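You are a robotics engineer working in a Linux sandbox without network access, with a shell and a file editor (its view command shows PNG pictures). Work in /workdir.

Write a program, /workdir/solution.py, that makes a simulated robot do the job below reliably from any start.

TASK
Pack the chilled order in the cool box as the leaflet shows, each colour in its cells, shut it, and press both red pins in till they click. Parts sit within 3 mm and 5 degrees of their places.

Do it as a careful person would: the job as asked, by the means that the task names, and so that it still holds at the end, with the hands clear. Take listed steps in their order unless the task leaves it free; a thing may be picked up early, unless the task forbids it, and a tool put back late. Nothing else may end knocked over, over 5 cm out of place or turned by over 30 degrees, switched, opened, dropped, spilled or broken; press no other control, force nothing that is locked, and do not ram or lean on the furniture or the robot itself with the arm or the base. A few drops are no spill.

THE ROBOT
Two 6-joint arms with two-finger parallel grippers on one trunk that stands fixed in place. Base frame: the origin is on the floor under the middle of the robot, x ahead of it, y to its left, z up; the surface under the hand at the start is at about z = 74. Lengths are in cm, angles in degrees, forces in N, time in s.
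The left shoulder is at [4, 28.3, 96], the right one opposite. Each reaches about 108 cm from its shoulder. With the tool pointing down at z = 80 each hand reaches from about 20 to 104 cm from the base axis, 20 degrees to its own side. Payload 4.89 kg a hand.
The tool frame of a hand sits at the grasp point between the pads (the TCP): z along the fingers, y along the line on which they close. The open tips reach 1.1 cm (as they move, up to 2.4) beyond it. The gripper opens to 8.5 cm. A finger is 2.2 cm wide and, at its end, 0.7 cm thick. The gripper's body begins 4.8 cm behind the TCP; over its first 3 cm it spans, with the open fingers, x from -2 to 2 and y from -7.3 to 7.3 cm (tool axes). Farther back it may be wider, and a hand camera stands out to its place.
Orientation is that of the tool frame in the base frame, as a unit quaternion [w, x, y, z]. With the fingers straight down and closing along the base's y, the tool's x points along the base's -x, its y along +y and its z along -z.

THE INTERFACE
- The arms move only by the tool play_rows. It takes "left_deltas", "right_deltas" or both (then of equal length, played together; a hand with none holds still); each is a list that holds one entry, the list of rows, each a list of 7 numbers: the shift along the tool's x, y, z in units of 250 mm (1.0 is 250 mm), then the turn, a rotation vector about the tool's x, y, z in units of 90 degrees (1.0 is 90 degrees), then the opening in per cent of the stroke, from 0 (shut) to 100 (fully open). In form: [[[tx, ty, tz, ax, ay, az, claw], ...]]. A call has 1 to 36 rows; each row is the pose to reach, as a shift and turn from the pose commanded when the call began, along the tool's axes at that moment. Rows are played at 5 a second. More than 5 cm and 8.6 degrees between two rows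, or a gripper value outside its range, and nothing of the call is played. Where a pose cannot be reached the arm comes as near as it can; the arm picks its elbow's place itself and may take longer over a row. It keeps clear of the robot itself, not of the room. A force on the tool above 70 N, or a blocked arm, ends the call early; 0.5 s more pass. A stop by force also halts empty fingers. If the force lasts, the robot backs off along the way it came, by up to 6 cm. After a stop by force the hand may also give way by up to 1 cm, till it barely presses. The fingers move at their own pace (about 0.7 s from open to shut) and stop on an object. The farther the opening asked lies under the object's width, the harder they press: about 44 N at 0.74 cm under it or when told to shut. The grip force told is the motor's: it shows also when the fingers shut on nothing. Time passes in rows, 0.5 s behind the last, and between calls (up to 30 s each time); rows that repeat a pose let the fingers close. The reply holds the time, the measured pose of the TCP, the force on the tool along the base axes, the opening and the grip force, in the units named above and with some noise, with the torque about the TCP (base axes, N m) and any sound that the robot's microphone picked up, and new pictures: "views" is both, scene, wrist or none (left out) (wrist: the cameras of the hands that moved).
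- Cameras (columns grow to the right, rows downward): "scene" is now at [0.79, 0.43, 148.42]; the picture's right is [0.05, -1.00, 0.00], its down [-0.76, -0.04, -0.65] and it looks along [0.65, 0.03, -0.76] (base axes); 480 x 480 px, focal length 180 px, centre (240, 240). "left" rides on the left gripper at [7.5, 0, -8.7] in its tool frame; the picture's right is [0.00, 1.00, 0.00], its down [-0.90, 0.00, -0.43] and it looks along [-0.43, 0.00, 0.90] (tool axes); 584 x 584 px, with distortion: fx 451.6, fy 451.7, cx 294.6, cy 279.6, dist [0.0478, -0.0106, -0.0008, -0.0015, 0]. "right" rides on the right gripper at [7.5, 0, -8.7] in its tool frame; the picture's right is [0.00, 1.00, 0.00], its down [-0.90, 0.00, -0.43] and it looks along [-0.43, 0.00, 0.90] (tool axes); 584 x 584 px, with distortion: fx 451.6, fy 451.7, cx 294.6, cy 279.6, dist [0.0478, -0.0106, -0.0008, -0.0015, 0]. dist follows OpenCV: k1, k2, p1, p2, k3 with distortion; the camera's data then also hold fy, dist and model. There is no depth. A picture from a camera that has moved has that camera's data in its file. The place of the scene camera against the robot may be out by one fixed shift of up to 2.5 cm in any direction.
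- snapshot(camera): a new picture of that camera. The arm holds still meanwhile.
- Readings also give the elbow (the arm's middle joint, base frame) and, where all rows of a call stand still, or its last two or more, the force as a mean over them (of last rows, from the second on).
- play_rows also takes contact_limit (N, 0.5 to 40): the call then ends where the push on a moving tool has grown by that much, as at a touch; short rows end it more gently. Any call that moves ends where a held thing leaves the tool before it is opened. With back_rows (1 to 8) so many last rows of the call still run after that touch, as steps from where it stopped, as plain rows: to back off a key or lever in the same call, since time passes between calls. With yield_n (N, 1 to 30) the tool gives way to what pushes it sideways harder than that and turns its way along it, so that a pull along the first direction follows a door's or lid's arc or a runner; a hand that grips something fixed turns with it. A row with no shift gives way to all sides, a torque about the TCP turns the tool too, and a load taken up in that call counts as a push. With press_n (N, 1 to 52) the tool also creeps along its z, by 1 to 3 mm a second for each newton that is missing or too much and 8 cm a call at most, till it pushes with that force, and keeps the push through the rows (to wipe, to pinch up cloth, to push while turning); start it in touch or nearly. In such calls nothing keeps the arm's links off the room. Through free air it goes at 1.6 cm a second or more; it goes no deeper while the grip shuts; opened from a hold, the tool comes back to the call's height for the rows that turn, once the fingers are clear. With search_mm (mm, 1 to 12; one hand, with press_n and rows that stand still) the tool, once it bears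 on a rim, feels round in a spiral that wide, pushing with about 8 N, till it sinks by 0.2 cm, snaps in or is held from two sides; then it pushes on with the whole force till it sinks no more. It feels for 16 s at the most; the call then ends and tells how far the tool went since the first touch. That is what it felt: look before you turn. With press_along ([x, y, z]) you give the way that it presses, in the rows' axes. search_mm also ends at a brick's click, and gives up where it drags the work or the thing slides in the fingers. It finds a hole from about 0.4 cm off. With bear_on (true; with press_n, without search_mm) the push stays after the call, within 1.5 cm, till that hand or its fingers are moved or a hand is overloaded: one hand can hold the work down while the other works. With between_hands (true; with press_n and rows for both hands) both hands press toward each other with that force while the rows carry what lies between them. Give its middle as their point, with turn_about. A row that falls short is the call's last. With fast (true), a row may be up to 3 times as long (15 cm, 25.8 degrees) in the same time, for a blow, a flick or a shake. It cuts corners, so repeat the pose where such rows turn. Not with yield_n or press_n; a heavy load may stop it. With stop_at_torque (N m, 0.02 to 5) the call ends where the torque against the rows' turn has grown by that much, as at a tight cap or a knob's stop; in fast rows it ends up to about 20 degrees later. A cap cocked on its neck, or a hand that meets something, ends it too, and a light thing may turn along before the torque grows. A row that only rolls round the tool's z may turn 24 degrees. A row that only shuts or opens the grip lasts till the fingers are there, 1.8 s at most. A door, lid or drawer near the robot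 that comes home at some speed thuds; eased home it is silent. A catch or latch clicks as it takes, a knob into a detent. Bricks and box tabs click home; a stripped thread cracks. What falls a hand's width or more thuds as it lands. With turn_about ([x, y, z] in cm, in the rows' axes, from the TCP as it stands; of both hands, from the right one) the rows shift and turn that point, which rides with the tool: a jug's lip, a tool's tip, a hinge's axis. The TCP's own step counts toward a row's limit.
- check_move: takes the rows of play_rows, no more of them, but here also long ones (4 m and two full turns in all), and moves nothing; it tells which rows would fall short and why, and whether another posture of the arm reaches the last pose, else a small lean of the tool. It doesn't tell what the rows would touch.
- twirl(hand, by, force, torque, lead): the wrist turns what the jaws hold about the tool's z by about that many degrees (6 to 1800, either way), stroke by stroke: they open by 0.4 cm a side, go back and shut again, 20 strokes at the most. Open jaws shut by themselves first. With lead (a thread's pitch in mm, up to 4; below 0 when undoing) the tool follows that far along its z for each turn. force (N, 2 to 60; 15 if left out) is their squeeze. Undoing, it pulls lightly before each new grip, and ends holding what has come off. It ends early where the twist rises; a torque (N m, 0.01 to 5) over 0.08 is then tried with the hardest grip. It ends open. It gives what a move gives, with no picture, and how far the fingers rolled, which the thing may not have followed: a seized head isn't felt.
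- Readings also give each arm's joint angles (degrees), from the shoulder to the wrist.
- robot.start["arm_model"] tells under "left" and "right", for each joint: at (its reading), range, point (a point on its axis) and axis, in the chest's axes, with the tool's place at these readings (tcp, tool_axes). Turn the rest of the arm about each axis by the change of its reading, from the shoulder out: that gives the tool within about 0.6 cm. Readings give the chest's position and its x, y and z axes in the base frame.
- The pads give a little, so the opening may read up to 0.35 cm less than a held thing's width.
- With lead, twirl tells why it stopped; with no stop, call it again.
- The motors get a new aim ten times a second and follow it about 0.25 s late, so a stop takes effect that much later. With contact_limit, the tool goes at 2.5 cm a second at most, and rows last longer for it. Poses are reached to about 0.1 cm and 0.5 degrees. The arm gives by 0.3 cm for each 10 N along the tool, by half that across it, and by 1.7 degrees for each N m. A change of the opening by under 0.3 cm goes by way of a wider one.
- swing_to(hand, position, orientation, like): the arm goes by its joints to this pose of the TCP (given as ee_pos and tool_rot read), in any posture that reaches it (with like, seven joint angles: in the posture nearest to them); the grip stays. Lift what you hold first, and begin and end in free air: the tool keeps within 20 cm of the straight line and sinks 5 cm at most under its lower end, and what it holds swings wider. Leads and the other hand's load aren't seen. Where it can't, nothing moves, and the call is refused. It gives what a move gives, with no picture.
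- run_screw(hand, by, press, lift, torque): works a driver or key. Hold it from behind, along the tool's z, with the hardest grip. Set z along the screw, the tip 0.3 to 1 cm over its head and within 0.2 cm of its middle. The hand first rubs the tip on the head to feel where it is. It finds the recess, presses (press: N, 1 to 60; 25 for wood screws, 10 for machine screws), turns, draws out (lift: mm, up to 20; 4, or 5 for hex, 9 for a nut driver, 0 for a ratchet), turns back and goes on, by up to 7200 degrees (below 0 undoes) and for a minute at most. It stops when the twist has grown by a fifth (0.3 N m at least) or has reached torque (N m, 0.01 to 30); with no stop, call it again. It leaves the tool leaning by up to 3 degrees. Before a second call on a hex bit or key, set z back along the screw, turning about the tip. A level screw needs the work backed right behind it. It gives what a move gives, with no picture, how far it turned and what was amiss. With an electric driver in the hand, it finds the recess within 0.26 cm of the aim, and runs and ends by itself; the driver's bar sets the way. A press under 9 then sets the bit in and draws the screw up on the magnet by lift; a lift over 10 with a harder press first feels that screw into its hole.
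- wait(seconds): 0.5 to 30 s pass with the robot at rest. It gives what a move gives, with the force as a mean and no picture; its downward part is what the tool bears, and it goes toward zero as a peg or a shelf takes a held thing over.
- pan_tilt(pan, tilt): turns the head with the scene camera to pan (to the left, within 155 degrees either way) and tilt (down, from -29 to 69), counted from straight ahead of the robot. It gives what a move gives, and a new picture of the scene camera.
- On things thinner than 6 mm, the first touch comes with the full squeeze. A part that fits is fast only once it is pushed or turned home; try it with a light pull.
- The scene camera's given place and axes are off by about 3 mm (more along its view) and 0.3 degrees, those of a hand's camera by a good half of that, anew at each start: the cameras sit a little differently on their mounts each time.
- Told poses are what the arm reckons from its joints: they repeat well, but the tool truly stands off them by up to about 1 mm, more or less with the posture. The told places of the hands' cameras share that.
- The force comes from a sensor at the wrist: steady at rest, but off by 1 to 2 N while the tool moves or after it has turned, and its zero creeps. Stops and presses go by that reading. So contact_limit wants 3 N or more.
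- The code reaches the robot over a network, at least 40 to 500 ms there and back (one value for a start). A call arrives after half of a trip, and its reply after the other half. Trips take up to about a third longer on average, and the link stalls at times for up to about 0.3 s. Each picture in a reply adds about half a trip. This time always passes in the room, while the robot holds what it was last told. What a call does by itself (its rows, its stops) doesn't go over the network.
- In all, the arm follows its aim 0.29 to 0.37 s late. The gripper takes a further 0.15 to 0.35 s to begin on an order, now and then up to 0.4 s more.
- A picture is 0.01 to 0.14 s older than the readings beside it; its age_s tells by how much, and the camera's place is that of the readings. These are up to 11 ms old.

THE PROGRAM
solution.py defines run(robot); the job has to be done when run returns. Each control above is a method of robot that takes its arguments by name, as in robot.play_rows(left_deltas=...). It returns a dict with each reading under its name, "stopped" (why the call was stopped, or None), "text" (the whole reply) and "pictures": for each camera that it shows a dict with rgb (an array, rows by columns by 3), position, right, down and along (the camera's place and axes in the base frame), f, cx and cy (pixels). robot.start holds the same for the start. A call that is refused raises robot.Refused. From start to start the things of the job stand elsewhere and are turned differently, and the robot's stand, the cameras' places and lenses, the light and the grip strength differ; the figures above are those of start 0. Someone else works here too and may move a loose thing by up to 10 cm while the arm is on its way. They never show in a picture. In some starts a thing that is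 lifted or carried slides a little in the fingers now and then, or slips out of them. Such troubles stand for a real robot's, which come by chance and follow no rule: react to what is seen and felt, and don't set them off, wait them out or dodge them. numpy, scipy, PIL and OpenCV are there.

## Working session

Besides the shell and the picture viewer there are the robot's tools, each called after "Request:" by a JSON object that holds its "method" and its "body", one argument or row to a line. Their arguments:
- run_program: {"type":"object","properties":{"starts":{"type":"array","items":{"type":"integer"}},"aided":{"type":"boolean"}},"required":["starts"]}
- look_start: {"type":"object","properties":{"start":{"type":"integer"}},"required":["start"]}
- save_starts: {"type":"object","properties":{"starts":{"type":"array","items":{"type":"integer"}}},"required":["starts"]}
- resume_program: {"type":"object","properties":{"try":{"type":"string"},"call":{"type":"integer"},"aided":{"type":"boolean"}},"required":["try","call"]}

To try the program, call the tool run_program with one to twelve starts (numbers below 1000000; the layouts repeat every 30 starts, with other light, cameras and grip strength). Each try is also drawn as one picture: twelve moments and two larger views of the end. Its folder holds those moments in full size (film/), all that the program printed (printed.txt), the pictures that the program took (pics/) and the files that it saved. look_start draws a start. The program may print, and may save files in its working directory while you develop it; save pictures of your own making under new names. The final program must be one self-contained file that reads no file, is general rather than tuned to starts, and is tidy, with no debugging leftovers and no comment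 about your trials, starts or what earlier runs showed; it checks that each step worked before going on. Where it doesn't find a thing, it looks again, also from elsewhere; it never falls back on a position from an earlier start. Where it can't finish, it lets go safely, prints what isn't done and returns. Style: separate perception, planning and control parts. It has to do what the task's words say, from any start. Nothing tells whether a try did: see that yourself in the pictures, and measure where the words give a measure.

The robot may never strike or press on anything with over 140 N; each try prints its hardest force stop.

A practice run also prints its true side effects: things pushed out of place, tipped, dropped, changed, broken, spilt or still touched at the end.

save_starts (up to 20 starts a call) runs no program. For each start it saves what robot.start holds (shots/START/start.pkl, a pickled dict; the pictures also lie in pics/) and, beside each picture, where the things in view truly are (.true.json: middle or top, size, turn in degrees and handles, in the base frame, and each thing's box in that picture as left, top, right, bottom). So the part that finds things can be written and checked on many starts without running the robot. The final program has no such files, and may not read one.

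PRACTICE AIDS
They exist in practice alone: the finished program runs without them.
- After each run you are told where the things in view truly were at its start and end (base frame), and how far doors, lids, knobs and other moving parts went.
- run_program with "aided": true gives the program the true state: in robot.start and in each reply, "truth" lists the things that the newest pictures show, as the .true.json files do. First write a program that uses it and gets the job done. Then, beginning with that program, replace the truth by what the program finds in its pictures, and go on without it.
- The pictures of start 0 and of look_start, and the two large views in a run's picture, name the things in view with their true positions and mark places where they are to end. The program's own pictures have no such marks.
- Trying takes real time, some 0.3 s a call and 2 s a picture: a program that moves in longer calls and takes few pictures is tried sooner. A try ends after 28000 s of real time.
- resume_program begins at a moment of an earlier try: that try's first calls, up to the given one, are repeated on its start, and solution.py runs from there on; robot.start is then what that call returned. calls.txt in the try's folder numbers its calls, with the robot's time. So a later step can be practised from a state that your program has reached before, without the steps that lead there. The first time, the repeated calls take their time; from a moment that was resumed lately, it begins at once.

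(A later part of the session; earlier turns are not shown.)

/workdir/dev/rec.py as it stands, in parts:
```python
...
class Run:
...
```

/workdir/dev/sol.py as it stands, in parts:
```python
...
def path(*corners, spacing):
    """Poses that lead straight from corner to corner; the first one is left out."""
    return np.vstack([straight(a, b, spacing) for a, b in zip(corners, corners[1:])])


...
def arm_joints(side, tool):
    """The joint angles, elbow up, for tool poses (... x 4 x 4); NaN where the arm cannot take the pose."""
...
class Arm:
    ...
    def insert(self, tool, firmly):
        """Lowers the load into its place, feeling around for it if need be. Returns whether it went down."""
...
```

```bash
cd /workdir && cat dev/env.sh && cat dev/t_plan.py && cat dev/rec.py && cat dev/brief.sh && ls runs | tail -8 2>/dev/null; ls
```

```text
export OMP_NUM_THREADS=1 OPENBLAS_NUM_THREADS=1
from viz import *; from data import *; import time
def describe(sc,m):
    T=m.part.pose@S.inverse(m.load.in_hand); U=m.target@S.inverse(m.load.in_hand)
    return f"{m.part.kind.name[:4]}{'' if m.part.tilt<20 else '_'}{m.side[0].upper()}{m.part.kind.grips.index(m.load.grip)}:{S.angle_between(T[:3,2],-S.UP):.0f}/{S.angle_between(U[:3,2],-S.UP):.0f}{'' if m.place is not None else '>>'+('up' if m.target[2,2]>.9 else 'lie')}"
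_cc=S.cheapest_chain
def cc(*a):
    r=_cc(*a); S.Planner.cost=r[1]; return r
S.cheapest_chain=cc
def simulate(sc,tag):
    P=S.Planner(sc); log=[]; t=time.time(); nm=0
    for kind,goals in S.LEAFLET:
        k=0
        while sc.open_places(kind):
            k+=1
            try:
                if k>12: raise S.Trouble('loop')
                m=P.next_move(kind)
                o=S.arm_balls(S.opposite(m.side),S.PARKED[S.opposite(m.side)]); w=m.load.grip.width
                a=P.way_out(m.side,m.part.pose@S.inverse(m.load.in_hand),w,m.load,m.part)[1]; b=P.way_out(m.side,m.target@S.inverse(m.load.in_hand),w,m.load,m.part)[1]
                P.route(m.side,S.arm_joints(m.side,a),S.arm_joints(m.side,b),w,o,m.load)
            except S.Trouble as e:
                log.append(f'!!{e}')
                for g,pose in sc.open_places(kind).items():
                    p=[p for p in sc.parts if p.kind is kind and not p.packed][0]; log.append(f'{sc.local([p.middle])[0]} {p.pose[:3,2]}'); p.pose=pose; p.place=g
                break
            nm+=1
            if P.cost>5.5 or m.place is None: log.append(describe(sc,m)+'(%.1f)'%P.cost)
            m.part.pose=m.target; m.part.place=m.place
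    print(tag,sc.station[:2,3].round(),nm,'t%.0f'%(time.time()-t),*log,flush=True)
if __name__=='__main__':
    for n in map(int,sys.argv[1:]): simulate(layout(n),n)
from viz import *; import pickle,json,glob
from PIL import Image
K={k.name:k for k,_ in S.LEAFLET}
class Run:
    def __init__(s,name):
        s.dir=glob.glob(f'/workdir/runs/{name}')[0]; s.recs=pickle.load(open(s.dir+'/recs.pkl','rb'))
        s.views={r['call']:r for r in s.recs if r['tag']=='view'}
        files=sorted([f for f in glob.glob(s.dir+'/pics/*.png') if 'scene' not in f and '/000_' not in f],key=lambda f:int(f.split('/')[-1].split('_')[0]))
        P={f:np.array(json.load(open(f[:-3]+'json'))['position']) for f in files}; s.files={}; s.cams={}; k=0
        for c,r in s.views.items():
            want=(r['tool']@S.CAMERA_MOUNT)[:3,3]
            while np.linalg.norm(P[files[k]]-want)>.8: k+=1
            s.files[c]=files[k][:-4]; k+=1
        s.truth={r['call']:r['truth'] for r in s.recs if r['tag']=='truth'}
    def scene(s,call):
        st=s.views[call]['state']; sc=S.Scene(st['station'])
        for n,p,pl in st['parts']:
            q=S.Part(K[n],p); q.place=pl; sc.parts.append(q)
        return sc
    def arm(s,call): r=s.views[call]; return r['state']['arms'][r['side']]
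    def load(s,call):
        l=s.arm(call)['load']
        return l and S.Load(K[l[0]],K[l[0]].grips[l[1]],l[2])
    def camera(s,side):
        if '008_' in s.dir:
            if side not in s.cams:
                s.cams[side]=c=S.Camera(); S.calibrate([s.view(k,c) for k,r in s.views.items() if r['side']==side and 'calibrate' in r['by']],s.views[max(s.views)]['state']['station'])
            return s.cams[side]
        a=s.views[max(s.views)]['state']['arms'][side]; c=S.Camera(); c.correction=a['correction']; c.cast=a['cast']; return c
    def picture(s,call):
        b=s.files[call]; p=json.load(open(b+'.json')); p['rgb']=np.array(Image.open(b+'.png').convert('RGB')); return p
    def view(s,call,cam=None):
        r=s.views[call]; return S.View(s.picture(call),cam or s.camera(r['side']),r['tool'],r['opening'])
def grid(ims,cols,name):
    h=max(i.shape[0] for i in ims); w=max(i.shape[1] for i in ims); rows=-(-len(ims)//cols); G=np.zeros((rows*h,cols*w,3),np.uint8)
    for k,i in enumerate(ims): G[k//cols*h:k//cols*h+i.shape[0],k%cols*w:k%cols*w+i.shape[1]]=i
    Image.fromarray(G).save(f'/tmp/{name}.png')
grep -E 'DROP|TROUBLE|\] pick|\] shove|update [0-9]|let_go|hand_over' runs/$1/log.txt | sed 's/array//g; s/ missing \[\]//; s/ gone \[\]//; s/ block//g; s/ juice//g; s/temperature //g; s/  */ /g' | grep -v 'it was let fall' | cut -c1-150
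017_start1
017_start13
017_start4
017_start7
018_start10
018_start17
018_start3
018_start6
build.py
dev
pics
runs
shots
solution.py
src
start0
tmp
```

```bash
cd /workdir && . dev/env.sh && sh dev/brief.sh 018_start6 | tail -32; cat dev/t_fall.py 2>/dev/null | head -40; ls dev
```

```text
[373 1538] pick beet left at[-27.96 -23.18 78.34] tilt0 grip0 slant0/0 -> 1 [ 0. -4.2 76.8]
[385 1587] pick carrot right at[ -6.48 -41.35 79.54] tilt0 grip0 slant0/0 -> None [-30.12 10.86 74. ]
[396 1657] pick beet right at[ 0.19 -31.15 76.99] tilt90 slant0 roll-0 SNATCH w3.6+0.0 d1.1 False
[401 1707] let_go 
[412 1743] update 5 views 1.1s new [('beet', ([-30.02, -1.58, 75.77]), 90)]
[412 1743] pick beet right at[-30.02 -1.58 75.77] tilt90 grip0 slant38/52 -> None [-36.96 -20.17 74. ]
[422 1794] pick beet left at[-36.96 -20.17 78.4 ] tilt0 grip0 slant8/8 -> 0 [ 0. 4.2 76.8]
[434 1836] pick carrot right at[-27.99 -12.84 78.35] tilt0 grip0 slant0/0 -> 3 [-4.2 -4.2 76.8]
[446 1884] pick carrot left at[-30.12 10.86 78.4 ] tilt0 grip0 slant0/0 -> 2 [-4.2 4.2 76.8]
[452 1909] DROP carrot [-8.27 5.3 87.91]
[459 1938] update 5 views 6.3s new [('carrot', ([-10.18, 5.5 , 79.61]), 0)]
[459 1938] pick carrot left at[-10.18 5.5 79.61] tilt0 grip0 slant0/0 -> 2 [-4.2 4.2 76.8]
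[470 1984] pick carrot right at[ -4.01 -48.65 78.36] tilt0 grip0 slant7/8 -> 1 [ 4.2 -4.2 76.8]
[482 2025] pick carrot left at[-26.9 -30.1 78.34] tilt0 grip0 slant8/8 -> 0 [ 4.2 4.2 76.8]
[494 2069] pick lid left at[-5.56 27.42 78.76] tilt0 grip0 slant0/0 -> 0 [ 0. 0. 82.8]
[505 2102] pick pin right at[ 2.26 -31.61 77.23] tilt0 grip0 slant0/0 -> 0 [ 0. -13.8 82.55]
[507 2113] TROUBLE pick the pin is not where it was
[512 2134] update 5 views 2.1s new [('pin', ([ 0.29, -36.56, 77.17]), 179)]
[512 2134] pick pin right at[ 0.29 -36.56 77.17] tilt179 grip4 slant53/38 -> None [-28.79 -2.97 75. ]
[522 2184] pick pin right at[-27.38 -1.55 75. ] tilt90 grip2 slant37/53 -> 0 [ 0. -13.8 82.55]
[532 2226] shove pin right at[ 9.86 -19.59 76.23] tilt90 slant20 roll0 SHOVE [ 0.57 -1.92 0. ]
[543 2274] update 5 views 0.5s new [('pin', ([ 9.94, -20.12, 76.2 ]), 90)]
[543 2274] shove pin right at[ 9.94 -20.12 76.2 ] tilt90 slant20 roll0 SHOVE [-2.05 -7.73 0. ]
[554 2319] update 5 views 0.6s new [('pin', ([ 16.93, -23.78, 74.96]), 90)]
[554 2319] shove pin right at[ 16.93 -23.78 74.96] tilt90 slant40 roll0 SHOVE [1.99 0.21 0. ]
[565 2368] update 5 views 1.8s new [('pin', ([ 18.21, -23.63, 74.72]), 75)]
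[565 2368] shove pin right at[ 18.21 -23.63 74.72] tilt75 slant40 roll40 SHOVE [1.98 0.27 0. ]
[576 2416] update 5 views 1.8s new [('pin', ([ 19.52, -23.59, 74.79]), 77)]
[576 2416] shove pin right at[ 19.52 -23.59 74.79] tilt77 slant55 roll0 SHOVE [1.98 0.25 0. ]
[588 2471] update 5 views 0.5s new [('pin', ([ 20.52, -23.68, 74.97]), 90)]
[588 2471] shove pin right at[ 20.52 -23.68 74.97] tilt90 slant55 roll0 SHOVE [2. 0.08 0. ]
[599 2522] update 5 views 2.1s new [('pin', ([ 21.42, -23.95, 74.75]), 76)]
base.py
brief.sh
d_box.py
d_rest.py
d_strips.py
data.py
draw.py
drop.py
drop2.py
env.sh
geo.py
hook.py
kin0.py
layout0.pkl
layout1.pkl
layout10.pkl
layout11.pkl
layout12.pkl
layout13.pkl
layout14.pkl
layout15.pkl
layout16.pkl
layout17.pkl
layout18.pkl
layout19.pkl
layout2.pkl
layout3.pkl
layout4.pkl
layout5.pkl
layout6.pkl
layout7.pkl
layout8.pkl
layout9.pkl
m_box.py
m_box2.py
m_it.py
m_lid.py
m_rail.py
m_rev.py
m_room.py
m_room2.py
meas.py
mk_real.py
mock.py
mont.py
phys.py
rec.py
resume.py
sol.py
sub.py
survey.py
synth.py
t_cal.py
t_col.py
t_dbg.py
t_dbg2.py
t_dbg3.py
t_drops.py
t_find.py
t_load.py
t_loc.py
t_mount.py
t_plan.py
t_real.py
t_seat.py
t_see.py
t_snatch.py
t_survey.py
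t_toy.py
t_trace.py
t_why.py
t_x.py
toy.py
tr.py
viz.py
x_flat.py
x_strip.py
x_yel.py
```

```bash
cd /workdir && sed -n 1,300p src/30_perception.py
```

```text
# ======================================================================================
# Perception: pictures, edge fits, calibration and the search for parts
# ======================================================================================

# Typical log(red / green) and log(blue / green) of each tone under neutral light.
PALETTE = {"white": [(0.0, 0.0)], "mat": [(-0.3, 0.29)], "wood": [(0.2, -0.33)], "brown": [(0.3, -0.44)],
           "ice": [(-1.1, 0.5), (-0.58, 0.33)], "yellow": [(0.09, -0.72), (0.2, -1.1)],
           "orange": [(0.56, -1.25), (0.87, -1.2), (0.55, -0.8)], "red": [(1.45, -0.1), (1.1, -0.15)],
           "green": [(-0.95, -0.8), (-0.28, -1.1), (-0.33, -0.55)], "purple": [(0.95, 0.9), (1.05, 0.4), (0.6, 0.1)]}
TONES = [*PALETTE, "dark", "hole", "ground", "unseen"]
DARKNESS, SIGHT_RANGE = 50.0, 62.0
RESTING_SLACK, PROPPED_SLACK = (0.5, 0.5, 0.08, 0.3, 0.3, 10.0), (0.5, 0.5, 0.5, 10.0, 10.0, 10.0)
SURE = 0.85                 # the share of confirmed edges that leaves no doubt about a pose
NUDGES = np.vstack([np.eye(6), -np.eye(6)])
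HALF_TURNS = [np.eye(4), turn("x", 180), turn("y", 180)]
SEARCH_ORDER = [LID, BROWN, YELLOW, ICE, CARROT, KALE, BEET, LOGGER, PIN]
LOOKS_LIKE = {"wood": ("wood", "brown"), "brown": ("wood", "brown"), "ice": ("ice", "mat"), "hole": ()}


def is_tone(labels, *tones):
    return np.isin(TONES, [other for tone in tones for other in LOOKS_LIKE.get(tone, (tone,))])[labels]


def worth_table():
    """How each label (column) speaks for or against a surface of each tone (row) being there.

    The second half of the columns is for pixels that a known body, or the shade on it, may account for."""
    dark, ground, unseen = map(TONES.index, ("dark", "ground", "unseen"))
    alike = np.array([is_tone(np.arange(len(TONES)), tone) for tone in TONES])
    plain, known = np.where(alike, 1.0, -0.15), np.where(alike, 0.0, -1.0)
    plain[:, ground], plain[:, unseen] = -1.0, 0.0
    known[:, dark], known[dark, dark] = 0.0, 0.6
    return np.hstack([plain, known])


WORTH = worth_table()


def chroma(colours):
    logs = np.log(colours + 4.0)
    return logs[..., ::2] - logs[..., 1:2]


def told_pose(picture, tool=None):
    """The camera's pose. A hand's camera is placed by the tool's pose, so that it agrees with the fingers."""
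    pose = shift(*picture["position"]) if tool is None else tool @ CAMERA_MOUNT
    axes = np.array([picture["right"], picture["down"], picture["along"]])
    pose[:3, :3] = Rotation.from_matrix(axes.T).as_matrix()
    return pose


class Camera:
    """What is learnt about one camera: its true seat against the told one, and its colour cast."""

    def __init__(self):
        self.correction = np.eye(4)
        self.cast = np.array([-0.09, 0.02])


class View:
    """One picture, freed of distortion. A hand's picture comes with its tool pose and finger opening."""

    def __init__(self, picture, camera, tool=None, opening=STROKE):
        self.camera, self.tool, self.opening = camera, tool, opening
        self.told = told_pose(picture, tool)
        self.focal = np.array([picture["f"], picture.get("fy", picture["f"])])
        self.centre = np.array([picture["cx"], picture["cy"]])
        lens = np.array([[self.focal[0], 0, self.centre[0]], [0, self.focal[1], self.centre[1]], [0, 0, 1]])
        rgb = np.asarray(picture["rgb"], np.float32)
        self.size = rgb.shape[1::-1]
        maps = cv2.initUndistortRectifyMap(lens, np.array(picture.get("dist", np.zeros(5))), None, lens, self.size,
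                                           cv2.CV_32FC1)
        self.image = cv2.remap(cv2.GaussianBlur(rgb, (0, 0), 0.8), *maps, cv2.INTER_LINEAR, borderValue=(-1e6,) * 3)
        self.clear = (self.image[..., 0] >= 0).astype(np.uint8)
        self.image = np.maximum(self.image, 0.0)
        if tool is not None:
            self.blank_hand()
        self.clear = cv2.erode(self.clear, np.ones((5, 5)), borderValue=0)

    @property
    def pose(self):
        return self.told @ self.camera.correction

    @property
    def eye(self):
        return self.pose[:3, 3]

    @cached_property
    def labels(self):
        """The number of each pixel's tone."""
        tint = chroma(self.image) - self.camera.cast.astype(np.float32)
        labels, nearest = np.zeros(self.clear.shape, np.uint8), np.full(self.clear.shape, np.inf, np.float32)
        for number, samples in enumerate(PALETTE.values()):
            for red, blue in samples:
                apart = (tint[..., 0] - red) ** 2 + (tint[..., 1] - blue) ** 2
                labels[apart < nearest] = number
                nearest = np.minimum(nearest, apart)
        labels[(np.linalg.norm(tint, axis=-1) < 0.3) & (self.image[..., 1] < DARKNESS)] = TONES.index("dark")
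        labels[self.clear == 0] = TONES.index("unseen")
        return labels

    def project(self, points, pose=None):
        """The pixels at which points (... x 3) are seen, from the camera's pose or from another one."""
        pose = self.pose if pose is None else pose
        local = (points - pose[:3, 3]) @ pose[:3, :3]
        return local[..., :2] / np.maximum(local[..., 2:], 0.05) * self.focal + self.centre

    def spot(self, pixel, heights):
        """The points at the given heights that are seen at a pixel."""
        sight = self.pose[:3, :3] @ (*((pixel - self.centre) / self.focal), 1.0)
        return self.eye + np.multiply.outer((heights - self.eye[2]) / sight[2], sight)

    def lookup(self, plane, pixels):
        """The values of a picture plane at the pixels; those outside count as on its border."""
        column, row = np.moveaxis(np.clip(np.rint(pixels), 0, np.subtract(self.size, 1)).astype(int), -1, 0)
        return plane[row, column]

    def outline(self, *clouds, margin=0):
        """Which pixels show the convex hull of one of the clouds of points."""
        plane = np.zeros(self.size[::-1], np.uint8)
        for points in clouds:
            ahead = points[(points - self.eye) @ self.pose[:3, 2] > 0.5]
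            if len(ahead) > 2:
                cv2.fillConvexPoly(plane, cv2.convexHull(np.rint(self.project(ahead)).astype(np.int32)), 1)
        return cv2.dilate(plane, np.ones((2 * margin + 1,) * 2)) > 0

    def blank_hand(self):
        half, tip = self.opening / 2, fingertip(self.opening)
        for s in (-1, 1):
            pad = product(both(1.15), (s * (half - 0.05), s * (half + 0.8)), (tip + 0.05, tip - 4.0))
            back = product(both(0.8), (s * half, s * (half + 1.4)), (tip - 0.8, tip - 4.0))
            links = [(x, s * y, z) for x in both(2.0) for y, z in (
                (half, tip - 4.2), (half + 0.8, tip - 3.6), (half + 3.6, tip - 4.3), (0.4, -6.2), (7.5, -8.0))]
            self.clear[self.outline(*[apply(self.tool, list(points)) for points in (pad, back, links)])] = 0


def visible_edges(view, body, screens):
    """Points on those outlines and creases of the body that the view shows, with their directions and lengths."""
    rows = body.shape.edge_samples
    sight = unit(apply(inverse(body.pose), [view.eye]) - rows[:, :3])
    first, second = (np.sum(rows[:, k:k + 3] * sight, axis=1) > 0 for k in (6, 9))
    crease = np.sum(rows[:, 6:9] * rows[:, 9:12], axis=1) < 0.6
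    rows = rows[(first != second) | (first & crease)]
    rows = rows[view.lookup(view.clear, view.project(apply(body.pose, rows[:, :3]))) > 0]
    for screen in (body, *screens):
        rows = rows[~screen.hides(apply(body.pose, rows[:, :3]), view.eye)]
    return rows[:, :3], rows[:, 3:6], rows[:, 12]


def match_edges(view, body, screens, reach):
    """Pairs points on the body's edges with edges in the picture up to reach pixels away.

    Returns the points (in the body's frame), the pixels found, their normals and weights, and the weight of
    all points that should have shown an edge."""
    points, directions, lengths = visible_edges(view, body, screens)
    if len(points) < 3:
        return np.zeros((0, 3)), np.zeros((0, 2)), np.zeros((0, 2)), np.zeros(0), 0.0
    pixels = view.project(apply(body.pose, points))
    run = view.project(apply(body.pose, points + lengths[:, None] * directions)) - pixels
    weights = np.minimum(np.linalg.norm(run, axis=1) / 5, 1.0)
    along = unit(run)
    normals = along[:, ::-1] * (-1, 1)
    step, local = 0.5, min(reach, 3.5)
    offsets = np.arange(-np.ceil(reach + 3), np.ceil(reach + 3) + step / 2, step)
    lines = pixels[:, None] + offsets[:, None] * normals[:, None]
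    profile = sum(cv2.remap(view.image, (lines + k * along[:, None]).astype(np.float32), None, cv2.INTER_LINEAR)
                  for k in (-1.5, 0.0, 1.5)) / 3
    strength = np.linalg.norm(np.gradient(profile, step, axis=1) / np.sqrt(profile + 20.0), axis=-1)
    strength *= view.lookup(view.clear, lines)
    expected = np.zeros(len(points))
    if reach > local:
        grid = np.arange(-np.ceil(reach), reach + 1)
        shifts = np.array([d for d in product(grid, grid) if np.hypot(*d) <= reach])
        slots = np.rint((normals @ shifts.T - offsets[0]) / step).astype(int)
        votes = weights @ np.take_along_axis(np.tanh(strength / 1.5), slots, axis=1)
        expected = normals @ shifts[np.argmax(votes * (1 - 0.1 * np.sum(shifts ** 2, axis=1) / reach ** 2))]
    before, middle, after = strength[:, :-2], strength[:, 1:-1], strength[:, 2:]
    apart = (offsets[1:-1] - expected[:, None]) / local
    peaks = (middle >= before) & (middle > after) & (before * after > 0) & (middle > 0.3) & (np.abs(apart) <= 1)
    best = np.arange(len(points)), np.argmax(peaks * np.sqrt(middle) * np.exp(-apart ** 2), axis=1)
    bend = np.maximum(2 * middle[best] - before[best] - after[best], 1e-6)
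    found = pixels + (offsets[1:-1][best[1]] + step * (after[best] - before[best]) / (2 * bend))[:, None] * normals
    good = peaks[best]
    return points[good], found[good], normals[good], weights[good], weights.sum()


def fit_edges(views, body, slack, screens=(), reach=0.6, pivot=None, camera_slack=np.zeros(6)):
    """Moves the body until its edges lie on those in the views, which may be up to reach cm off.

    slack tells how far it may shift (cm) and turn (degrees) along the axes of the pivot, and camera_slack
    the same for the views' camera, whose correction is then changed too.
    Returns the new pose and the share of its edges that the views confirm."""
    pivot = shift(*body.middle) if pivot is None else pivot
    scale = np.r_[slack, camera_slack] * np.tile(np.repeat([1.0, np.pi / 180], 3), 2)
    free = np.eye(12)[scale > 0] * scale
    first_correction = views[0].camera.correction

    def unpack(x):
        steps = x @ free
        return pivot @ twist(steps[:6]) @ inverse(pivot) @ body.pose, twist(steps[6:])

    def misfit(x, matches):
        pose, change = unpack(x)
        return np.concatenate([np.sum((view.project(apply(pose, points), seat @ change) - found) * normals, axis=1)
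                               for view, seat, (points, found, normals, _, _) in zip(views, seats, matches)])

    seats = [view.pose for view in views]
    screens = [[screen for screen in screens if screen.may_hide(body, view.eye)] for view in views]
    x = np.zeros(len(free))
    for narrowing in (1.0, 0.4, 0.0, 0.0):
        placed = Body(body.shape, unpack(x)[0])
        matches = [match_edges(view, placed, in_front,
                               max(2.5, narrowing * reach * view.focal[0] / np.linalg.norm(placed.middle - view.eye)))
                   for view, in_front in zip(views, screens)]
        weights = np.concatenate([match[3] for match in matches])
        first = misfit(x, matches)
        slopes = np.stack([(misfit(x + 1e-3 * e, matches) - first) / 1e-3 for e in np.eye(len(x))], axis=1)
        step = np.zeros(len(x))
        for tolerance in (30.0, 4.0, 2.0, 1.0, 0.7, 0.7)[0 if narrowing else 2:]:
            trust = 0.3 * weights / (1 + ((first + slopes @ step) / tolerance) ** 2)
            step = -np.linalg.solve((slopes.T * trust) @ slopes + np.eye(len(x)), (slopes.T * trust) @ first + x)
        x += step
        if np.any(camera_slack):
            views[0].camera.correction = first_correction @ unpack(x)[1]
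    confirmed = weights[np.abs(misfit(x, matches)) < 1.2].sum()
    return unpack(x)[0], confirmed / max(sum(match[4] for match in matches), 1.0)


class Chart:
    """A view's labels, with those marked that known bodies account for, and how near those bodies are."""

    def __init__(self, scene, view):
        self.view, self.plain = view, view.labels.copy()
        table, board = (view.outline(scene.spread(xs, ys, z)) for xs, ys, z in (
            (TABLE_X, TABLE_Y, TABLE_Z), (BOARD_X, BOARD_Y, BOARD_Z)))
        mat, wood = (self.plain == TONES.index(tone) for tone in ("mat", "wood"))
        self.plain[(board | ~table) & mat | ~board & wood] = TONES.index("ground")
        self.labels = self.plain
        self.nearness = np.zeros(self.plain.shape)      # one over the depth
        self.expected = np.full_like(self.plain, TONES.index("ground"))

    def draw(self, piece, pose):
        view = self.view
        pixels = cv2.findNonZero(view.outline(apply(pose, piece.corners)).view(np.uint8))
        planes = piece.planes @ inverse(pose) @ view.pose
        front = planes[planes[:, 3] > 0]
        if pixels is not None and len(front):
            pixels = pixels.reshape(-1, 2)
            rays = (pixels - view.centre) / view.focal
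            nearness = np.min((front[:, :2] @ rays.T + front[:, 2:3]) / -front[:, 3:], axis=0)
            nearer = nearness > self.nearness[pixels[:, 1], pixels[:, 0]]
            columns, rows = pixels[nearer].T
            self.nearness[rows, columns], self.expected[rows, columns] = nearness[nearer], TONES.index(piece.tone)

    def account_for(self, bodies):
        for body in bodies:
            for piece in body.shape.pieces:
                self.draw(piece, body.pose)
        known = np.zeros(self.plain.shape, bool)
        for number in set(np.unique(self.expected)) - {TONES.index("ground")}:
            cover = cv2.dilate(np.uint8(self.expected == number), np.ones((5, 5))) > 0
            known |= cover & is_tone(self.view.labels, TONES[number], "dark")
        self.labels = np.where(known, self.view.labels + len(TONES), self.plain)

    def read(self, points):
        """The labels at which points (... x 3) are seen; those behind a known body are unseen."""
        view = self.view
        pixels, depths = view.project(points), (points - view.eye) @ view.pose[:3, 2]
        hidden = (depths - 0.3) * view.lookup(self.nearness, pixels) > 1.0
        return np.where(hidden, TONES.index("unseen"), view.lookup(self.labels, pixels))


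def agreement(charts, kind, poses):
    """How a part of the kind, at each of the poses, agrees with the charts.

    Returns a score, the area that shows in its main tone and the area where what is behind it shows instead;
    each chart counts up to 1."""
    places, normals, tones = kind.shape.patches
    expected = np.array([TONES.index(tone) for tone in tones])
    points, normals = apply(poses, places - 0.1 * normals), normals @ np.swapaxes(poses[:, :3, :3], 1, 2)
    totals = np.zeros((3, len(poses)))
    for chart in charts:
        facing = np.maximum(np.einsum("hpk,hk->hp", normals, unit(chart.view.eye - points[:, 0])), 0.0)
        value = WORTH[expected, chart.read(points)]
        totals += np.sum(facing * [value, (value > 0) & (tones == kind.tone), value == -1.0], axis=-1)
    return totals / (len(places) / 4)


@dataclass(frozen=True)
class Sighting:
    """A supposed pose of a part, with the share of its edges that show and a score, which is 0 if it is not there."""
    pose: np.ndarray = None
    confirmed: float = 0.0
    score: float = 0.0


class Search:
    """Looks for parts in a set of views. What the known bodies account for is left out of them."""

    def __init__(self, scene, views, known):
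```

```bash
cd /workdir && sed -n 301,600p src/30_perception.py
```

```text
        self.scene, self.known = scene, []
        self.charts = [Chart(scene, view) for view in views]
        self.chance = np.random.default_rng(0)
        self.account_for(known)

    def account_for(self, bodies):
        self.known += bodies
        for chart in self.charts:
            chart.account_for(bodies)

    def showing(self, point):
        """The charts that show a point from near enough to tell tones apart."""
        return [chart for chart in self.charts if np.linalg.norm(point - chart.view.eye) < SIGHT_RANGE
                and np.all(np.abs(chart.view.project(point) / chart.view.size - 0.5) < 0.55)]

    def evidence(self, part):
        return agreement(self.showing(part.middle), part.kind, part.pose[None])[:, 0]

    def intrusion(self, kind, poses):
        """The share of a part that would lie inside other things at each pose; a foot or a pin's shaft may do so."""
        places, normals, _ = kind.shape.patches
        exposed = places[:, 2] > PIN.entry if kind is PIN else normals[:, 2] > -0.9
        points = apply(poses, (places - 0.1 * normals)[exposed][:50]).reshape(-1, 3)
        low, high = points.min(axis=0), points.max(axis=0)
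        inside = np.zeros(len(points), bool)
        for body in self.known + self.scene.bodies([TABLE, BOARD]):
            if np.all((body.middle + body.shape.radius > low) & (body.middle - body.shape.radius < high)):
                inside |= body.distance(points, far=0.0) < -0.15
        return inside.reshape(len(poses), -1).mean(axis=1)

    def judge(self, kind, rivals, slack):
        """Refines supposed poses by the edges and returns the best sighting among them."""
        sightings = [Sighting()]
        for part in (Part(kind, pose) for pose in rivals):
            charts = self.showing(part.middle)
            if charts and self.scene.on_table(part.middle):
                pose, confirmed = fit_edges([chart.view for chart in charts], part, slack, self.known)
                score, shown, bare = agreement(charts, kind, pose[None])[:, 0]
                if shown > 0.2 and bare < 0.7 * shown and confirmed > 0.45 and self.intrusion(kind, pose[None])[0] < 0.1:
                    sightings.append(Sighting(pose, confirmed, max(score, 0.01) * confirmed ** 2))
        return max(sightings, key=lambda sighting: sighting.score)

    def blobs(self, kind, sighted):
        """Yields views and pixels where the kind's tone shows on the table, the clearest and thickest blobs first.

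        What the list of sightings covers by then is left out."""
        def thickest(chart, fresh):
            covered = chart.view.outline(*[apply(seen.pose, kind.shape.corners) for seen in sighted], margin=2)
            mask = cv2.morphologyEx(np.uint8((worth >= least)[chart.labels] & ~covered), cv2.MORPH_CLOSE, np.ones((3, 3)))
            _, radius, _, pixel = cv2.minMaxLoc(cv2.distanceTransform(mask, cv2.DIST_L2, 3) * fresh)
            return radius * (chart.view.eye[2] - 78.0) / chart.view.focal[0], radius, pixel, chart.view, fresh

        worth = WORTH[TONES.index(kind.tone)]
        for least in np.unique(worth[worth > 0])[::-1]:
            untried = [np.uint8(chart.view.outline(self.scene.spread(TABLE_X, TABLE_Y, 78.0))) for chart in self.charts]
            for _ in range(12):
                thickness, radius, pixel, view, fresh = max(map(thickest, self.charts, untried), key=lambda blob: blob[0])
                if thickness < 0.1 * min(kind.shape.high - kind.shape.low) + 0.15:
                    break
                cv2.circle(fresh, pixel, int(2 * radius), 0, -1)
                yield view, np.array(pixel, float)

    def resting_guesses(self, kind, view, pixel):
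        """Poses on the table or the board in which the part would cover the pixel, in groups of like ones."""
        places, _, tones = kind.shape.patches
        anchors = 0.7 * places[tones == kind.tone][:14] + 0.3 * kind.shape.middle
        for rest, surface in product(kind.rests, (TABLE_Z, BOARD_Z)):
            level = kind.resting(rest, 0.0, 0.0, 0.0, surface)
            for headings in [[0.0]] if kind.is_round and abs(rest[2, 2]) == 1 else np.arange(0, 360, 15).reshape(-1, 3):
                poses = np.repeat(turn("z", np.array(headings)) @ level, len(anchors), axis=0)
                offsets = apply(poses[::len(anchors)], anchors).reshape(-1, 3)
                poses[:, :3, 3] += view.spot(pixel, offsets[:, 2]) - offsets
                poses = poses[self.scene.may_bear(apply(poses, [kind.shape.middle])[:, 0], surface)]
                if len(poses):
                    yield poses

    def propped_guesses(self, kind, view, pixel, count=12000):
        """Poses of any tilt and height in which the part would cover the pixel, in groups."""
        spots = view.spot(pixel, np.arange(TABLE_Z, 90.0, 0.2))
        odds = np.ones(len(spots))
        for chart in self.showing(spots[20]):
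            odds *= 8.0 ** WORTH[TONES.index(kind.tone), chart.read(spots)]
        places, _, tones = kind.shape.patches
        turns = Rotation.random(count, self.chance).as_rotvec() * (1.0 if kind.tumbles else (0.3, 0.3, 1.0))
        poses = twist(np.pad(turns, ((0, 0), (3, 0))))
        anchors = self.chance.choice(places[tones == kind.tone], (count, 1))
        poses[:, :3, 3] = self.chance.choice(spots, count, p=odds / odds.sum()) - apply(poses, anchors)[:, 0]
        return np.array_split(poses, 20)

    def climb(self, kind, poses, charts, slack):
        """The pose near the given ones that agrees best with the charts, and its score."""
        stride = np.where(np.greater(slack, 0.4), np.repeat([kind.shape.radius / 7, np.radians(10)], 3), 0.0)
        for spread in np.linspace(1.0, 0.0, np.count_nonzero(stride) ** 2 // 3 + 1):
            scores = agreement(charts, kind, poses)[0] - self.intrusion(kind, poses) * len(charts)
            best = poses[np.argmax(scores)]
            steps = self.chance.normal(size=(60, 6)) * stride * spread * np.arange(60).clip(0, 1)[:, None]
            poses = about(Part(kind, best).middle, twist(steps)) @ best
        return best, scores.max()

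    def peaks(self, kind, groups, point, slack):
        """The rival poses that come out best from groups of guesses about a point."""
        charts = self.showing(point)
        groups = sorted(groups, key=lambda poses: -agreement(charts, kind, poses)[0].max())
        peaks = sorted((self.climb(kind, poses, charts, slack) for poses in groups[:6]), key=lambda peak: -peak[1])
        return [pose for pose, height in peaks if height > max(0.1, 0.75 * peaks[0][1])]

    def polish(self, kind, rivals):
        """The best sighting near rival poses of a propped part, which are also tried turned over and slid along."""
        flips = about(kind.shape.middle, np.array(HALF_TURNS if kind.tumbles else [UPRIGHT]))
        best = self.judge(kind, [pose @ flip for pose in rivals for flip in flips], PROPPED_SLACK)
        for _ in range(3):
            if not 0.0 < best.confirmed < SURE:
                break
            nudges = about(kind.shape.middle, twist(NUDGES * np.repeat([kind.shape.radius / 8, np.radians(8)], 3)))
            rival = self.judge(kind, best.pose @ np.vstack([flips, nudges]), PROPPED_SLACK)
            if rival.score < 1.02 * best.score:
                break
            best = rival
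        return best

    def identify(self, kind, view, pixel):
        """The sighting that best explains a blob. A part is taken to rest on the level unless it clearly does not."""
        point = view.spot(pixel, 78.0)
        rivals = self.peaks(kind, self.resting_guesses(kind, view, pixel), point, RESTING_SLACK)
        resting = self.judge(kind, rivals, RESTING_SLACK)
        if resting.confirmed > SURE or len(self.showing(point)) < 2:
            return resting
        rivals = rivals[:2] + self.peaks(kind, self.propped_guesses(kind, view, pixel), point, PROPPED_SLACK)[:3]
        propped = self.polish(kind, rivals)
        return propped if propped.confirmed > 0.6 and propped.score > 1.25 * resting.score else resting

    def sightings(self, kind, hints):
        """Yields what is seen at the hinted poses and at the blobs of the kind's tone; the doubtful ones come last."""
        doubtful = []
        for sighting in chain((self.judge(kind, [pose], RESTING_SLACK) for pose in hints),
                              (self.identify(kind, view, pixel) for view, pixel in self.blobs(kind, doubtful))):
            if sighting.confirmed > 0.75:
                yield sighting
            elif sighting.score > 0:
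                doubtful.append(sighting)
        for sighting in sorted(doubtful, key=lambda sighting: -sighting.score):
            if self.evidence(Part(kind, sighting.pose))[1] > 0.2:
                yield sighting

    def find(self, kind, count, hints=()):
        """Up to so many more parts of the kind; hints are poses worth trying first."""
        found = []
        for sighting in islice(self.sightings(kind, hints), count):
            found.append(Part(kind, sighting.pose))
            self.account_for(found[-1:])
        return found


def locate_station(view):
    """The station's rough pose, from the colours of board, table, box and leaflet, and the share that fits."""
    level = Scene(np.eye(4))
    ground = level.spread(TABLE_X, TABLE_Y, TABLE_Z, 40)
    ground[:, 2] = [level.surface(point) for point in ground]
    marks = {"wood": ground[ground[:, 2] == TABLE_Z], "mat": ground[ground[:, 2] == BOARD_Z],
             "white": np.vstack([places[normals[:, 2] > 0.3].repeat(3, axis=0)
                                 for places, normals, _ in (BOX.patches, LEAFLET_STAND.patches)])}
    pose, share = shift(75.0), 0.0
    for span, step in ((30.0, 2.0), (3.0, 0.5)):
        offsets = np.arange(-span, span + step / 2, step)
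        poses = np.array([pose @ shift(x, y) for x, y in product(offsets, offsets)])
        fitting = sum(view.lookup(is_tone(view.labels, tone), view.project(apply(poses, points))).sum(axis=1)
                      for tone, points in marks.items())
        pose, share = poses[np.argmax(fitting)], fitting.max() / sum(map(len, marks.values()))
    return pose, share


def locate_box(view, station):
    """The station's pose from one close view of the box, given a rough one, and the share of edges that fit."""
    pose, confirmed = max((fit_edges([view], Body(BOX, station @ shift(x, y)), (2.0, 2.0, 0.5, 0.0, 0.0, 1.0), reach=2.0)
                           for x, y in product((-2.0, 0.0, 2.0), repeat=2)), key=lambda result: result[1])
    return moved(pose, -pose[2, 3] * UP), confirmed


def calibrate(views, station):
    """Sets the correction and colour cast of a hand's camera from its views of the empty box.

    Returns the station's pose as that hand finds it, and the share of the box's edges that fit."""
    camera, results = views[0].camera, []
    for depth in (0.0, 0.3, -0.3):
        camera.correction, pose = shift(z=depth), station
        for reach in (1.2, 0.5):
            pose, confirmed = fit_edges(views, Body(BOX, pose), (1.0, 1.0, 0.03, 0.0, 0.0, 0.5), reach=reach,
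                                        camera_slack=(0.15, 0.15, 0.2, 0.25, 0.25, 0.25))
        results.append((confirmed, pose, camera.correction))
    confirmed, pose, camera.correction = max(results, key=lambda result: result[0])
    rim = apply(pose, list(product(both(7.6), np.linspace(-10, 10, 20), [RIM_Z])))
    colours = [view.lookup(view.image, pixels)[view.lookup(view.clear, pixels) > 0]
               for view in views for pixels in [view.project(rim)]]
    if confirmed > 0.7:
        camera.cast = np.median(chroma(np.vstack(colours)), axis=0)
    return pose, confirmed


def update_station(scene, views):
    """Follows the box, with all that is packed in it, if the views show that its board has been pushed."""
    box = Body(BOX, scene.station)
    views = [view for view in views if view.lookup(view.clear, view.project(box.middle))]
    if views:
        pose, confirmed = fit_edges(views, box, (0.5, 0.5, 0.0, 0.0, 0.0, 1.0), scene.parts, 1.0)
        if confirmed > 0.75 and box.displacement(pose) > 0.2:
            for part in scene.parts:
                part.pose = pose @ inverse(box.pose) @ part.pose if part.packed else part.pose
            scene.station = pose


def update_parts(scene, views):
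    """Checks the loose parts against new views, forgets those that are gone and looks for all that are missing."""
    if not views:
        return
    search = Search(scene, views, scene.bodies(ON_TABLE) + [part for part in scene.parts if part.packed])
    doubtful = []
    for part in [part for part in scene.parts if not part.packed]:
        _, shown, bare = search.evidence(part)
        if bare > 0.15 + 0.4 * shown:
            doubtful.append((part, bare > 0.2 + shown))
            scene.parts.remove(part)
        else:
            search.account_for([part])
    for kind in SEARCH_ORDER:
        missing = scene.missing(kind)
        hints = [part.pose for part, _ in doubtful if part.kind is kind]
        hints += [scene.station @ pose for pose in SOCKETS.get(kind, ())]
        hints += scene.open_places(kind).values() if kind is scene.next_kind() else []
        found = search.find(kind, missing, hints) if missing else []
        scene.parts += found
        unrefuted = [part for part, refuted in doubtful if part.kind is kind and not refuted
                     and all(np.linalg.norm(other.middle - part.middle) > 2.0 for other in found)]
        scene.parts += unrefuted[:missing - len(found)]


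def measure_part(scene, part, views):
    """The part's pose from close views, or None if they do not show it about where it is thought to be."""
    slack = (0.3, 0.3, 0.15, 5.0, 5.0, 5.0) if part.is_askew else (0.3, 0.3, 0.08, 0.5, 0.5, 5.0)
    pose, confirmed = fit_edges(views, part, slack, scene.screens(part))
    _, shown, bare = Search(scene, views, scene.screens(part)).evidence(Part(part.kind, pose))
    return pose if confirmed > 0.45 and bare < 0.1 + 0.4 * shown else None


def is_seated(scene, part, views):
    """Whether the views show a part sitting in its place. A pin, being yet to be pressed, may stand a little higher."""
    for rise in (0.0, 0.45) if part.kind is PIN else (0.0,):
        seated = Part(part.kind, moved(part.pose, rise * UP))
        pose, confirmed = fit_edges(views, seated, (0.3, 0.3, 0.3, 3.0, 3.0, 3.0), scene.screens(part), 0.5)
        found = Part(part.kind, pose)
        if confirmed > 0.55 and np.linalg.norm(found.middle - seated.middle) < 0.45 and found.tilt < 5.0:
            return True
    return False


def note_seated(scene, views):
    """Counts those parts as packed that are due and that the views show in an empty place."""
    kind = scene.next_kind()
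    for part in scene.loose(kind):
        for number, pose in scene.open_places(kind).items():
            seated = Part(kind, pose)
            if np.linalg.norm(seated.middle - part.middle) < 1.0 and is_seated(scene.without([part]), seated, views):
                part.pose, part.place = pose, number


def measure_load(view, kind, grip, in_hand, turned):
    """The pose of a held part in the tool frame, or None if the view does not show it in the fingers.

    It may have slid down, and also sideways if the hand has turned it over by so many degrees."""
    pads = view.tool @ shift(z=fingertip(grip.width) - grip.depth)
    across = unit(np.cross(view.tool[:3, 1], UP))
    pads[:3, :3] = np.transpose([across, np.cross(UP, across), UP])
    slack = (0.08 + 0.3 * np.sin(np.radians(min(turned, 90.0))), 0.03, 0.3, 2.0 if kind is PIN else 0.3, 2.0 + turned / 30, 0.3)
    if kind in STRIPS:      # seen edge-on, a strip does not show how it lies within its own plane
        slack = (0.02, 0.03, 0.3, 0.3, 0.2, 0.3)
    slides = np.array([0.0, 0.4, 0.8, 1.2])
    fits = [fit_edges([view], Body(kind.shape, moved(view.tool @ in_hand, -slide * UP)), slack, reach=0.4, pivot=pads)
            for slide in slides]
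    pose, confirmed = fits[np.argmax([confirmed for _, confirmed in fits] - slides / 10)]
    return inverse(view.tool) @ pose if confirmed > 0.4 else None


def measure_offered(views, part):
    """The pose of a part that one hand holds out to the other, from the views of both."""
    pose, confirmed = fit_edges(views, part, (0.4, 0.4, 0.4, 4.0, 4.0, 4.0), reach=1.0)
    return pose if confirmed > 0.5 else part.pose


def measure_landmark(scene, view, landmark, held):
    """By how much the landmark stands off its supposed pose for the hand that has this view, as a motion."""
    screens = [body for body in scene.screens() if body.shape is not landmark.shape] + [held]
    pose, confirmed = fit_edges([view], landmark, (0.12, 0.12, 0.04, 0.0, 0.0, 0.25), screens, 0.3)
    return pose @ inverse(landmark.pose) if confirmed > 0.6 else np.eye(4)
```

```bash
cd /workdir && . dev/env.sh && grep -n -E 'fell short' -B8 -A2 runs/018_start6/log.txt | cut -c1-330 | head -30; sed -n '123,129p' runs/018_start6/calls.txt | cut -c1-400; awk 'length>120' src/*.py | wc -l; awk 'length>124' src/*.py | wc -l
```

```text
89-[115 446]    . l 7 {'contact_limit': 5.0} [42.36  2.42 83.27] F [-0.5  0.9 -0.5] M [-0.16 -0.06 -0.01] w 3.44 0.1 
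90-[117 452] place w2.08
91-[117 452] DROP ice block [ 2.49  7.69 87.14]
92-[120 465] TROUBLE place it was let fall
93-[120 465] recover [ 2.44  7.7  96.43]
94-[125 480]    update_station q0.80 d(-0.15 0.09 0.00|0.0 0.0 -0.2)
95-[125 480] update 5 views 4.5s missing [] gone [] new [('ice block', array([ 2.32,  7.46, 85.68]), 179)]
96-[125 480] pick ice block right at[ 2.32  7.46 85.68] tilt179 grip4 slant53/37 -> None [-39.67 -30.9   76.8 ]
97:[127 505] TROUBLE pick the right arm fell short
98-[127 505] recover [ 1.32  7.53 93.06]
99-[133 524]    update_station q0.88 d(0.13 -0.00 0.00|0.0 0.0 0.4)
123 473.6 s play_rows
124 476.6 s play_rows
125 480.3 s play_rows
126 500.3 s play_rows
127 505.3 s play_rows
128 507.0 s play_rows
129 510.1 s play_rows
20
3
```

```bash
cd /workdir && . dev/env.sh && cat dev/hook.py | head -70; cat > /tmp/a.py <<'E'
import sys; sys.path.insert(0,'/workdir/dev')
from rec import *
R=Run('018_start6')
for c in R.views:
    if 124<=c<=129:
        r=R.views[c]; print(c,r['side'],r['tool'][:3,3].round(1),r['tool'][:3,2].round(2),S.arm_joints(r['side'],r['tool']).round(0),r['by'][:3])
print(set(r['tag'] for r in R.recs))
E
python3 /tmp/a.py
```

```text
# ---- dev logging
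import pickle as _pk, time as _t, traceback as _tb, sys as _sys
np.set_printoptions(precision=2,suppress=True,linewidth=200)
class _L:
    calls=0; t=0; f=None; recs=[]; packer=None; depth=0; states={}
def _log(*a):
    if _L.f is None: _L.f=open('log.txt','w')
    print('[%d %.0f]'%(_L.calls,_L.t),*a,file=_L.f,flush=True)
class _R:
    def __init__(s,r): s._r=r; s.start=r.start; s.Refused=r.Refused
    def __getattr__(s,n):
        f=getattr(s._r,n)
        def g(**k):
            _L.calls+=1; r=f(**k); _L.t=r.get('t',_L.t) or _L.t
            for p in (r.get('pictures') or {}).values(): p['call']=_L.calls
            if r.get('truth') is not None and r.get('pictures'): _L.recs.append(dict(tag='truth',call=_L.calls,truth=r['truth']))
            extra=[l for l in r.get('text','').split('\n') if l and not l.startswith(('t:','left','right','chest','head','stopped'))]
            if extra and not getattr(_L,'keys',0): _L.keys=1; _log({a:b for a,b in r.items() if not a.startswith(('left','right','chest','head','text','pictures','truth'))})
            if n=='play_rows':
                side='left' if 'left_deltas' in k else 'right'; o={a:b for a,b in k.items() if 'deltas' not in a and a!='views'}
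                if o or r['stopped'] or extra:
                    _log('   .',side[0],len(k[side+'_deltas'][0]),o,np.array(r[side+'_ee_pos']),'F',np.array(r[side+'_contact_force']),'M',np.array(r[side+'_ft_torque']),'w',r[side+'_grip_width'],r[side+'_grasp_force'],
                         (r['stopped'] or '').replace('the force on the tool changed by as much as was asked; the commanded pose now lies on the row\'s line, as far along as the tool got','TOUCH'),*extra)
            return r
        return g
def _d(a,b):
    s=step_of(inverse(a)@b); return 'd(%.2f %.2f %.2f|%.1f %.1f %.1f)'%(*s[:3],*np.degrees(s[3:]))
def _state():
    p=_L.packer
    return dict(station=p.scene.station,parts=[(q.kind.name,q.pose,q.place) for q in p.scene.parts],
        arms={s:dict(correction=a.camera.correction,cast=a.camera.cast,opening=a.opening,
                     load=a.load and (a.load.kind.name,(*a.load.kind.grips,a.load.grip).index(a.load.grip)%len(a.load.kind.grips),a.load.in_hand)) for s,a in p.arms.items()})
_vi=View.__init__
def _vinit(s,picture,camera,tool=None,opening=STROKE):
    _vi(s,picture,camera,tool,opening); s.call=picture.get('call',0)
    if tool is not None:
        side=next(k for k,a in _L.packer.arms.items() if a.camera is camera)
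        _L.recs.append(dict(tag='view',call=s.call,side=side,tool=tool,opening=opening,state=_state(),by=[f.name for f in _tb.extract_stack()[-7:-1]]))
View.__init__=_vinit
_fe=fit_edges
def fit_edges(views,body,*a,**k):
    pose,q=_fe(views,body,*a,**k); by=_sys._getframe(1).f_code.co_name
    if by.startswith(('measure','is_','update_st')) and by!='measure_load':
        P=k.get('pivot'); P=shift(*body.middle) if P is None else P
        _log('  ',by,'q%.2f'%q,_d(P,pose@inverse(body.pose)@P))
    return pose,q
def _wrap(cls,name,fmt=None):
    f=getattr(cls,name)
    def g(s,*a,**k):
        if fmt: _log(name,fmt(s,*a,**k))
        try: return f(s,*a,**k)
        except Trouble as e:
            if not hasattr(e,'logged'): e.logged=1; _log('TROUBLE',name,e)
            raise
    setattr(cls,name,g)
def _mv(s,m):
    U=m.delivery; g=m.load.grip
    if m.target is None or g is None: return f"{m.part.kind.name} {m.side} at{s.scene.local([m.part.middle])[0]} tilt{m.part.tilt:.0f} slant{angle_between(m.grasp[:3,2],-UP):.0f} roll{np.degrees(np.arcsin(m.grasp[2,1])):.0f} "+(f"SNATCH w{g.width:.1f}+{g.skew:.1f} d{g.depth} {m.lengthwise}" if g else f"SHOVE {U[:3,3]-m.grasp[:3,3]}")
    return f"{m.part.kind.name} {m.side} at{s.scene.local([m.part.middle])[0]} tilt{m.part.tilt:.0f} grip{m.part.kind.grips.index(m.load.grip)} slant{angle_between(m.grasp[:3,2],-UP):.0f}/{angle_between(U[:3,2],-UP):.0f} -> {m.place} {s.scene.local([m.target[:3,3]])[0]}"
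def _pick(s,m):
    _L.recs.append(dict(tag='pick',call=_L.calls,state=_state())); return _mv(s,m)
_wrap(Packer,'pick',_pick); _wrap(Packer,'shove',_pick); _wrap(Packer,'place',lambda s,m:'w%.2f'%s.arms[m.side].width); _wrap(Packer,'recover',lambda s,m:s.scene.local([m])[0]); _wrap(Packer,'hand_over',lambda s,m:m.target[:3,3]); _wrap(Packer,'let_go',lambda s,m:''); _wrap(Planner,'next_move'); _wrap(Planner,'move_aside'); _wrap(Arm,'thread',lambda s,t,o:'to %s %s'%(t[:3,3],o)); _wrap(Packer,'press',lambda s,k:k.pose[:3,3]); _wrap(Packer,'prepare')
_ml=measure_load
def measure_load(view,kind,grip,in_hand,turned):
    r=_ml(view,kind,grip,in_hand,turned)
    if r is None: _log('   load NONE')
    else: A,B=view.tool@in_hand,view.tool@r; _log('   load foot',B[:3,3]-A[:3,3],'angle %.1f'%np.degrees(np.linalg.norm(step_of(inverse(A)@B)[3:])))
    return r
_wrap(Arm,'insert',lambda s,t,firmly:'to %s from %s'%(t[:3,3],s.tool[:3,3]))
_up=update_parts
124 left [81.8 38.4 98.3] [ 0.01 -0.77 -0.64] [ -21.   42.   62.   81.   44. -121.] ['g', 'recover', 'look_around']
125 left [ 84.1  16.6 108.2] [-0. -0. -1.] [   9.   51.   24.   75.   90. -131.] ['g', 'recover', 'look_around']
129 right [ 67.8  12.5 114.6] [ 0.33  0.05 -0.94] [ 35.  38.  45. 101.  98.  23.] ['g', 'recover', 'look_around']
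{'pick', 'view', 'truth'}
```

```bash
cd /workdir && awk 'length>120 {print FILENAME":"FNR": "$0}' src/*.py; cat build.py; cat dev/sub.py
```

```text
src/20_models.py:114:            grips(2.0, (3.2, 0.8), (3.3, 0.55), (3.5, 0.3), (4.0, 0.75), (2.75, 0.3)), (UPRIGHT, ON_SIDE), True, 55.0, 2.6)
src/30_perception.py:339:                 if shown > 0.2 and bare < 0.7 * shown and confirmed > 0.45 and self.intrusion(kind, pose[None])[0] < 0.1:
src/30_perception.py:349:             mask = cv2.morphologyEx(np.uint8((worth >= least)[chart.labels] & ~covered), cv2.MORPH_CLOSE, np.ones((3, 3)))
src/30_perception.py:357:                 thickness, radius, pixel, view, fresh = max(map(thickest, self.charts, untried), key=lambda blob: blob[0])
src/30_perception.py:474:     pose, confirmed = max((fit_edges([view], Body(BOX, station @ shift(x, y)), (2.0, 2.0, 0.5, 0.0, 0.0, 1.0), reach=2.0)
src/30_perception.py:572:     slack = (0.08 + 0.3 * np.sin(np.radians(min(turned, 90.0))), 0.03, 0.3, 2.0 if kind is PIN else 0.3, 2.0 + turned / 30, 0.3)
src/40_planning.py:5: PARKED = {"left": np.array([-22.0, -18.0, 108.0, 90.0, 90.0, 0.0]), "right": np.array([0.0, -25.0, 112.0, 87.0, 90.0, 0.0])}
src/40_planning.py:115:     rotation = np.degrees(Rotation.from_matrix(inverse(tools[:-1])[:, :3, :3] @ tools[1:, :3, :3]).magnitude()).max() * 12
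src/40_planning.py:177:         normals = {grip.width: (part.pose @ grip.frame @ turn("z", grip.spins[0]))[:3, 1] for grip in part.kind.grips}.values()
src/40_planning.py:206:                     cost = 0.4 / depth + second - first + grip.skew + lever / 5 + (angle_between(frame[:3, 2], -UP) / 35) ** 2
src/40_planning.py:367:                     return arm_frames(side, np.vstack([sweep(side, nodes[a], nodes[b]) for a, b in zip(way, way[1:])]))[3]
src/40_planning.py:400:         options = [path(tool, moved(tool, step + 0.3 * np.linalg.norm(step) * UP), *moved(np.array(way), step), spacing=0.8)
src/40_planning.py:402:         rubbing = [np.maximum(0.0, 0.4 - self.gaps(side, poses, load.grip.width, bodies, load)).sum() for poses in options]
src/40_planning.py:451:                 if all(body.distance(apply(pose, kind.shape.skin) + 0.3 * UP).min() > 0.1 for body in scene.obstacles())]
src/40_planning.py:537:                 for lengthwise in (False, True) if self.gaps(side, straight(*ends, 0.7), 0.0, bodies).min() > 0.05 else ():
src/40_planning.py:607:             cost = middles[:, 2] - lowest + angle_between(tools[:, :3, 2], -UP) / 250 + strain(arm_joints(side, tools)) / 2
src/40_planning.py:620:             choices += [(strain(arm_joints(side, tool)) - gap, side, tool) for gap, tool in zip(gaps, tools) if gap > 0.3]
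src/50_control.py:117:         """Goes sideways as far as nothing resists firmly, bearing lightly on what is under the fingertips if asked to."""
src/60_job.py:46:         way = self.planner.route(arm.side, arm.joints, joints, arm.spread, arm_balls(other.side, other.joints), arm.load)
src/60_job.py:120:         for arm in sorted([*self.arms.values()] * CLOSE_LOOKS, key=lambda arm: np.linalg.norm(arm.tool[:2, 3] - point[:2])):
import glob,sys
s=''.join(open(f).read() for f in sorted(glob.glob('/workdir/src/*.py')))
open('/workdir/dev/sol.py','w').write(s)
for extra in sys.argv[1:]: s+='\n\n'+open(f'/workdir/dev/{extra}.py').read()
open('/workdir/solution.py','w').write(s)
def sub(p,*pairs):
    p='/workdir/'+p; s=open(p).read()
    for a,b in pairs:
        assert s.count(a)>=1,(p,a); s=s.replace(a,b)
    open(p,'w').write(s)
def cut(p,start,end,new):
    p='/workdir/'+p; s=open(p).read(); i=s.index(start); j=s.index(end,i) if end else len(s)
    open(p,'w').write(s[:i]+new+s[j:])
```

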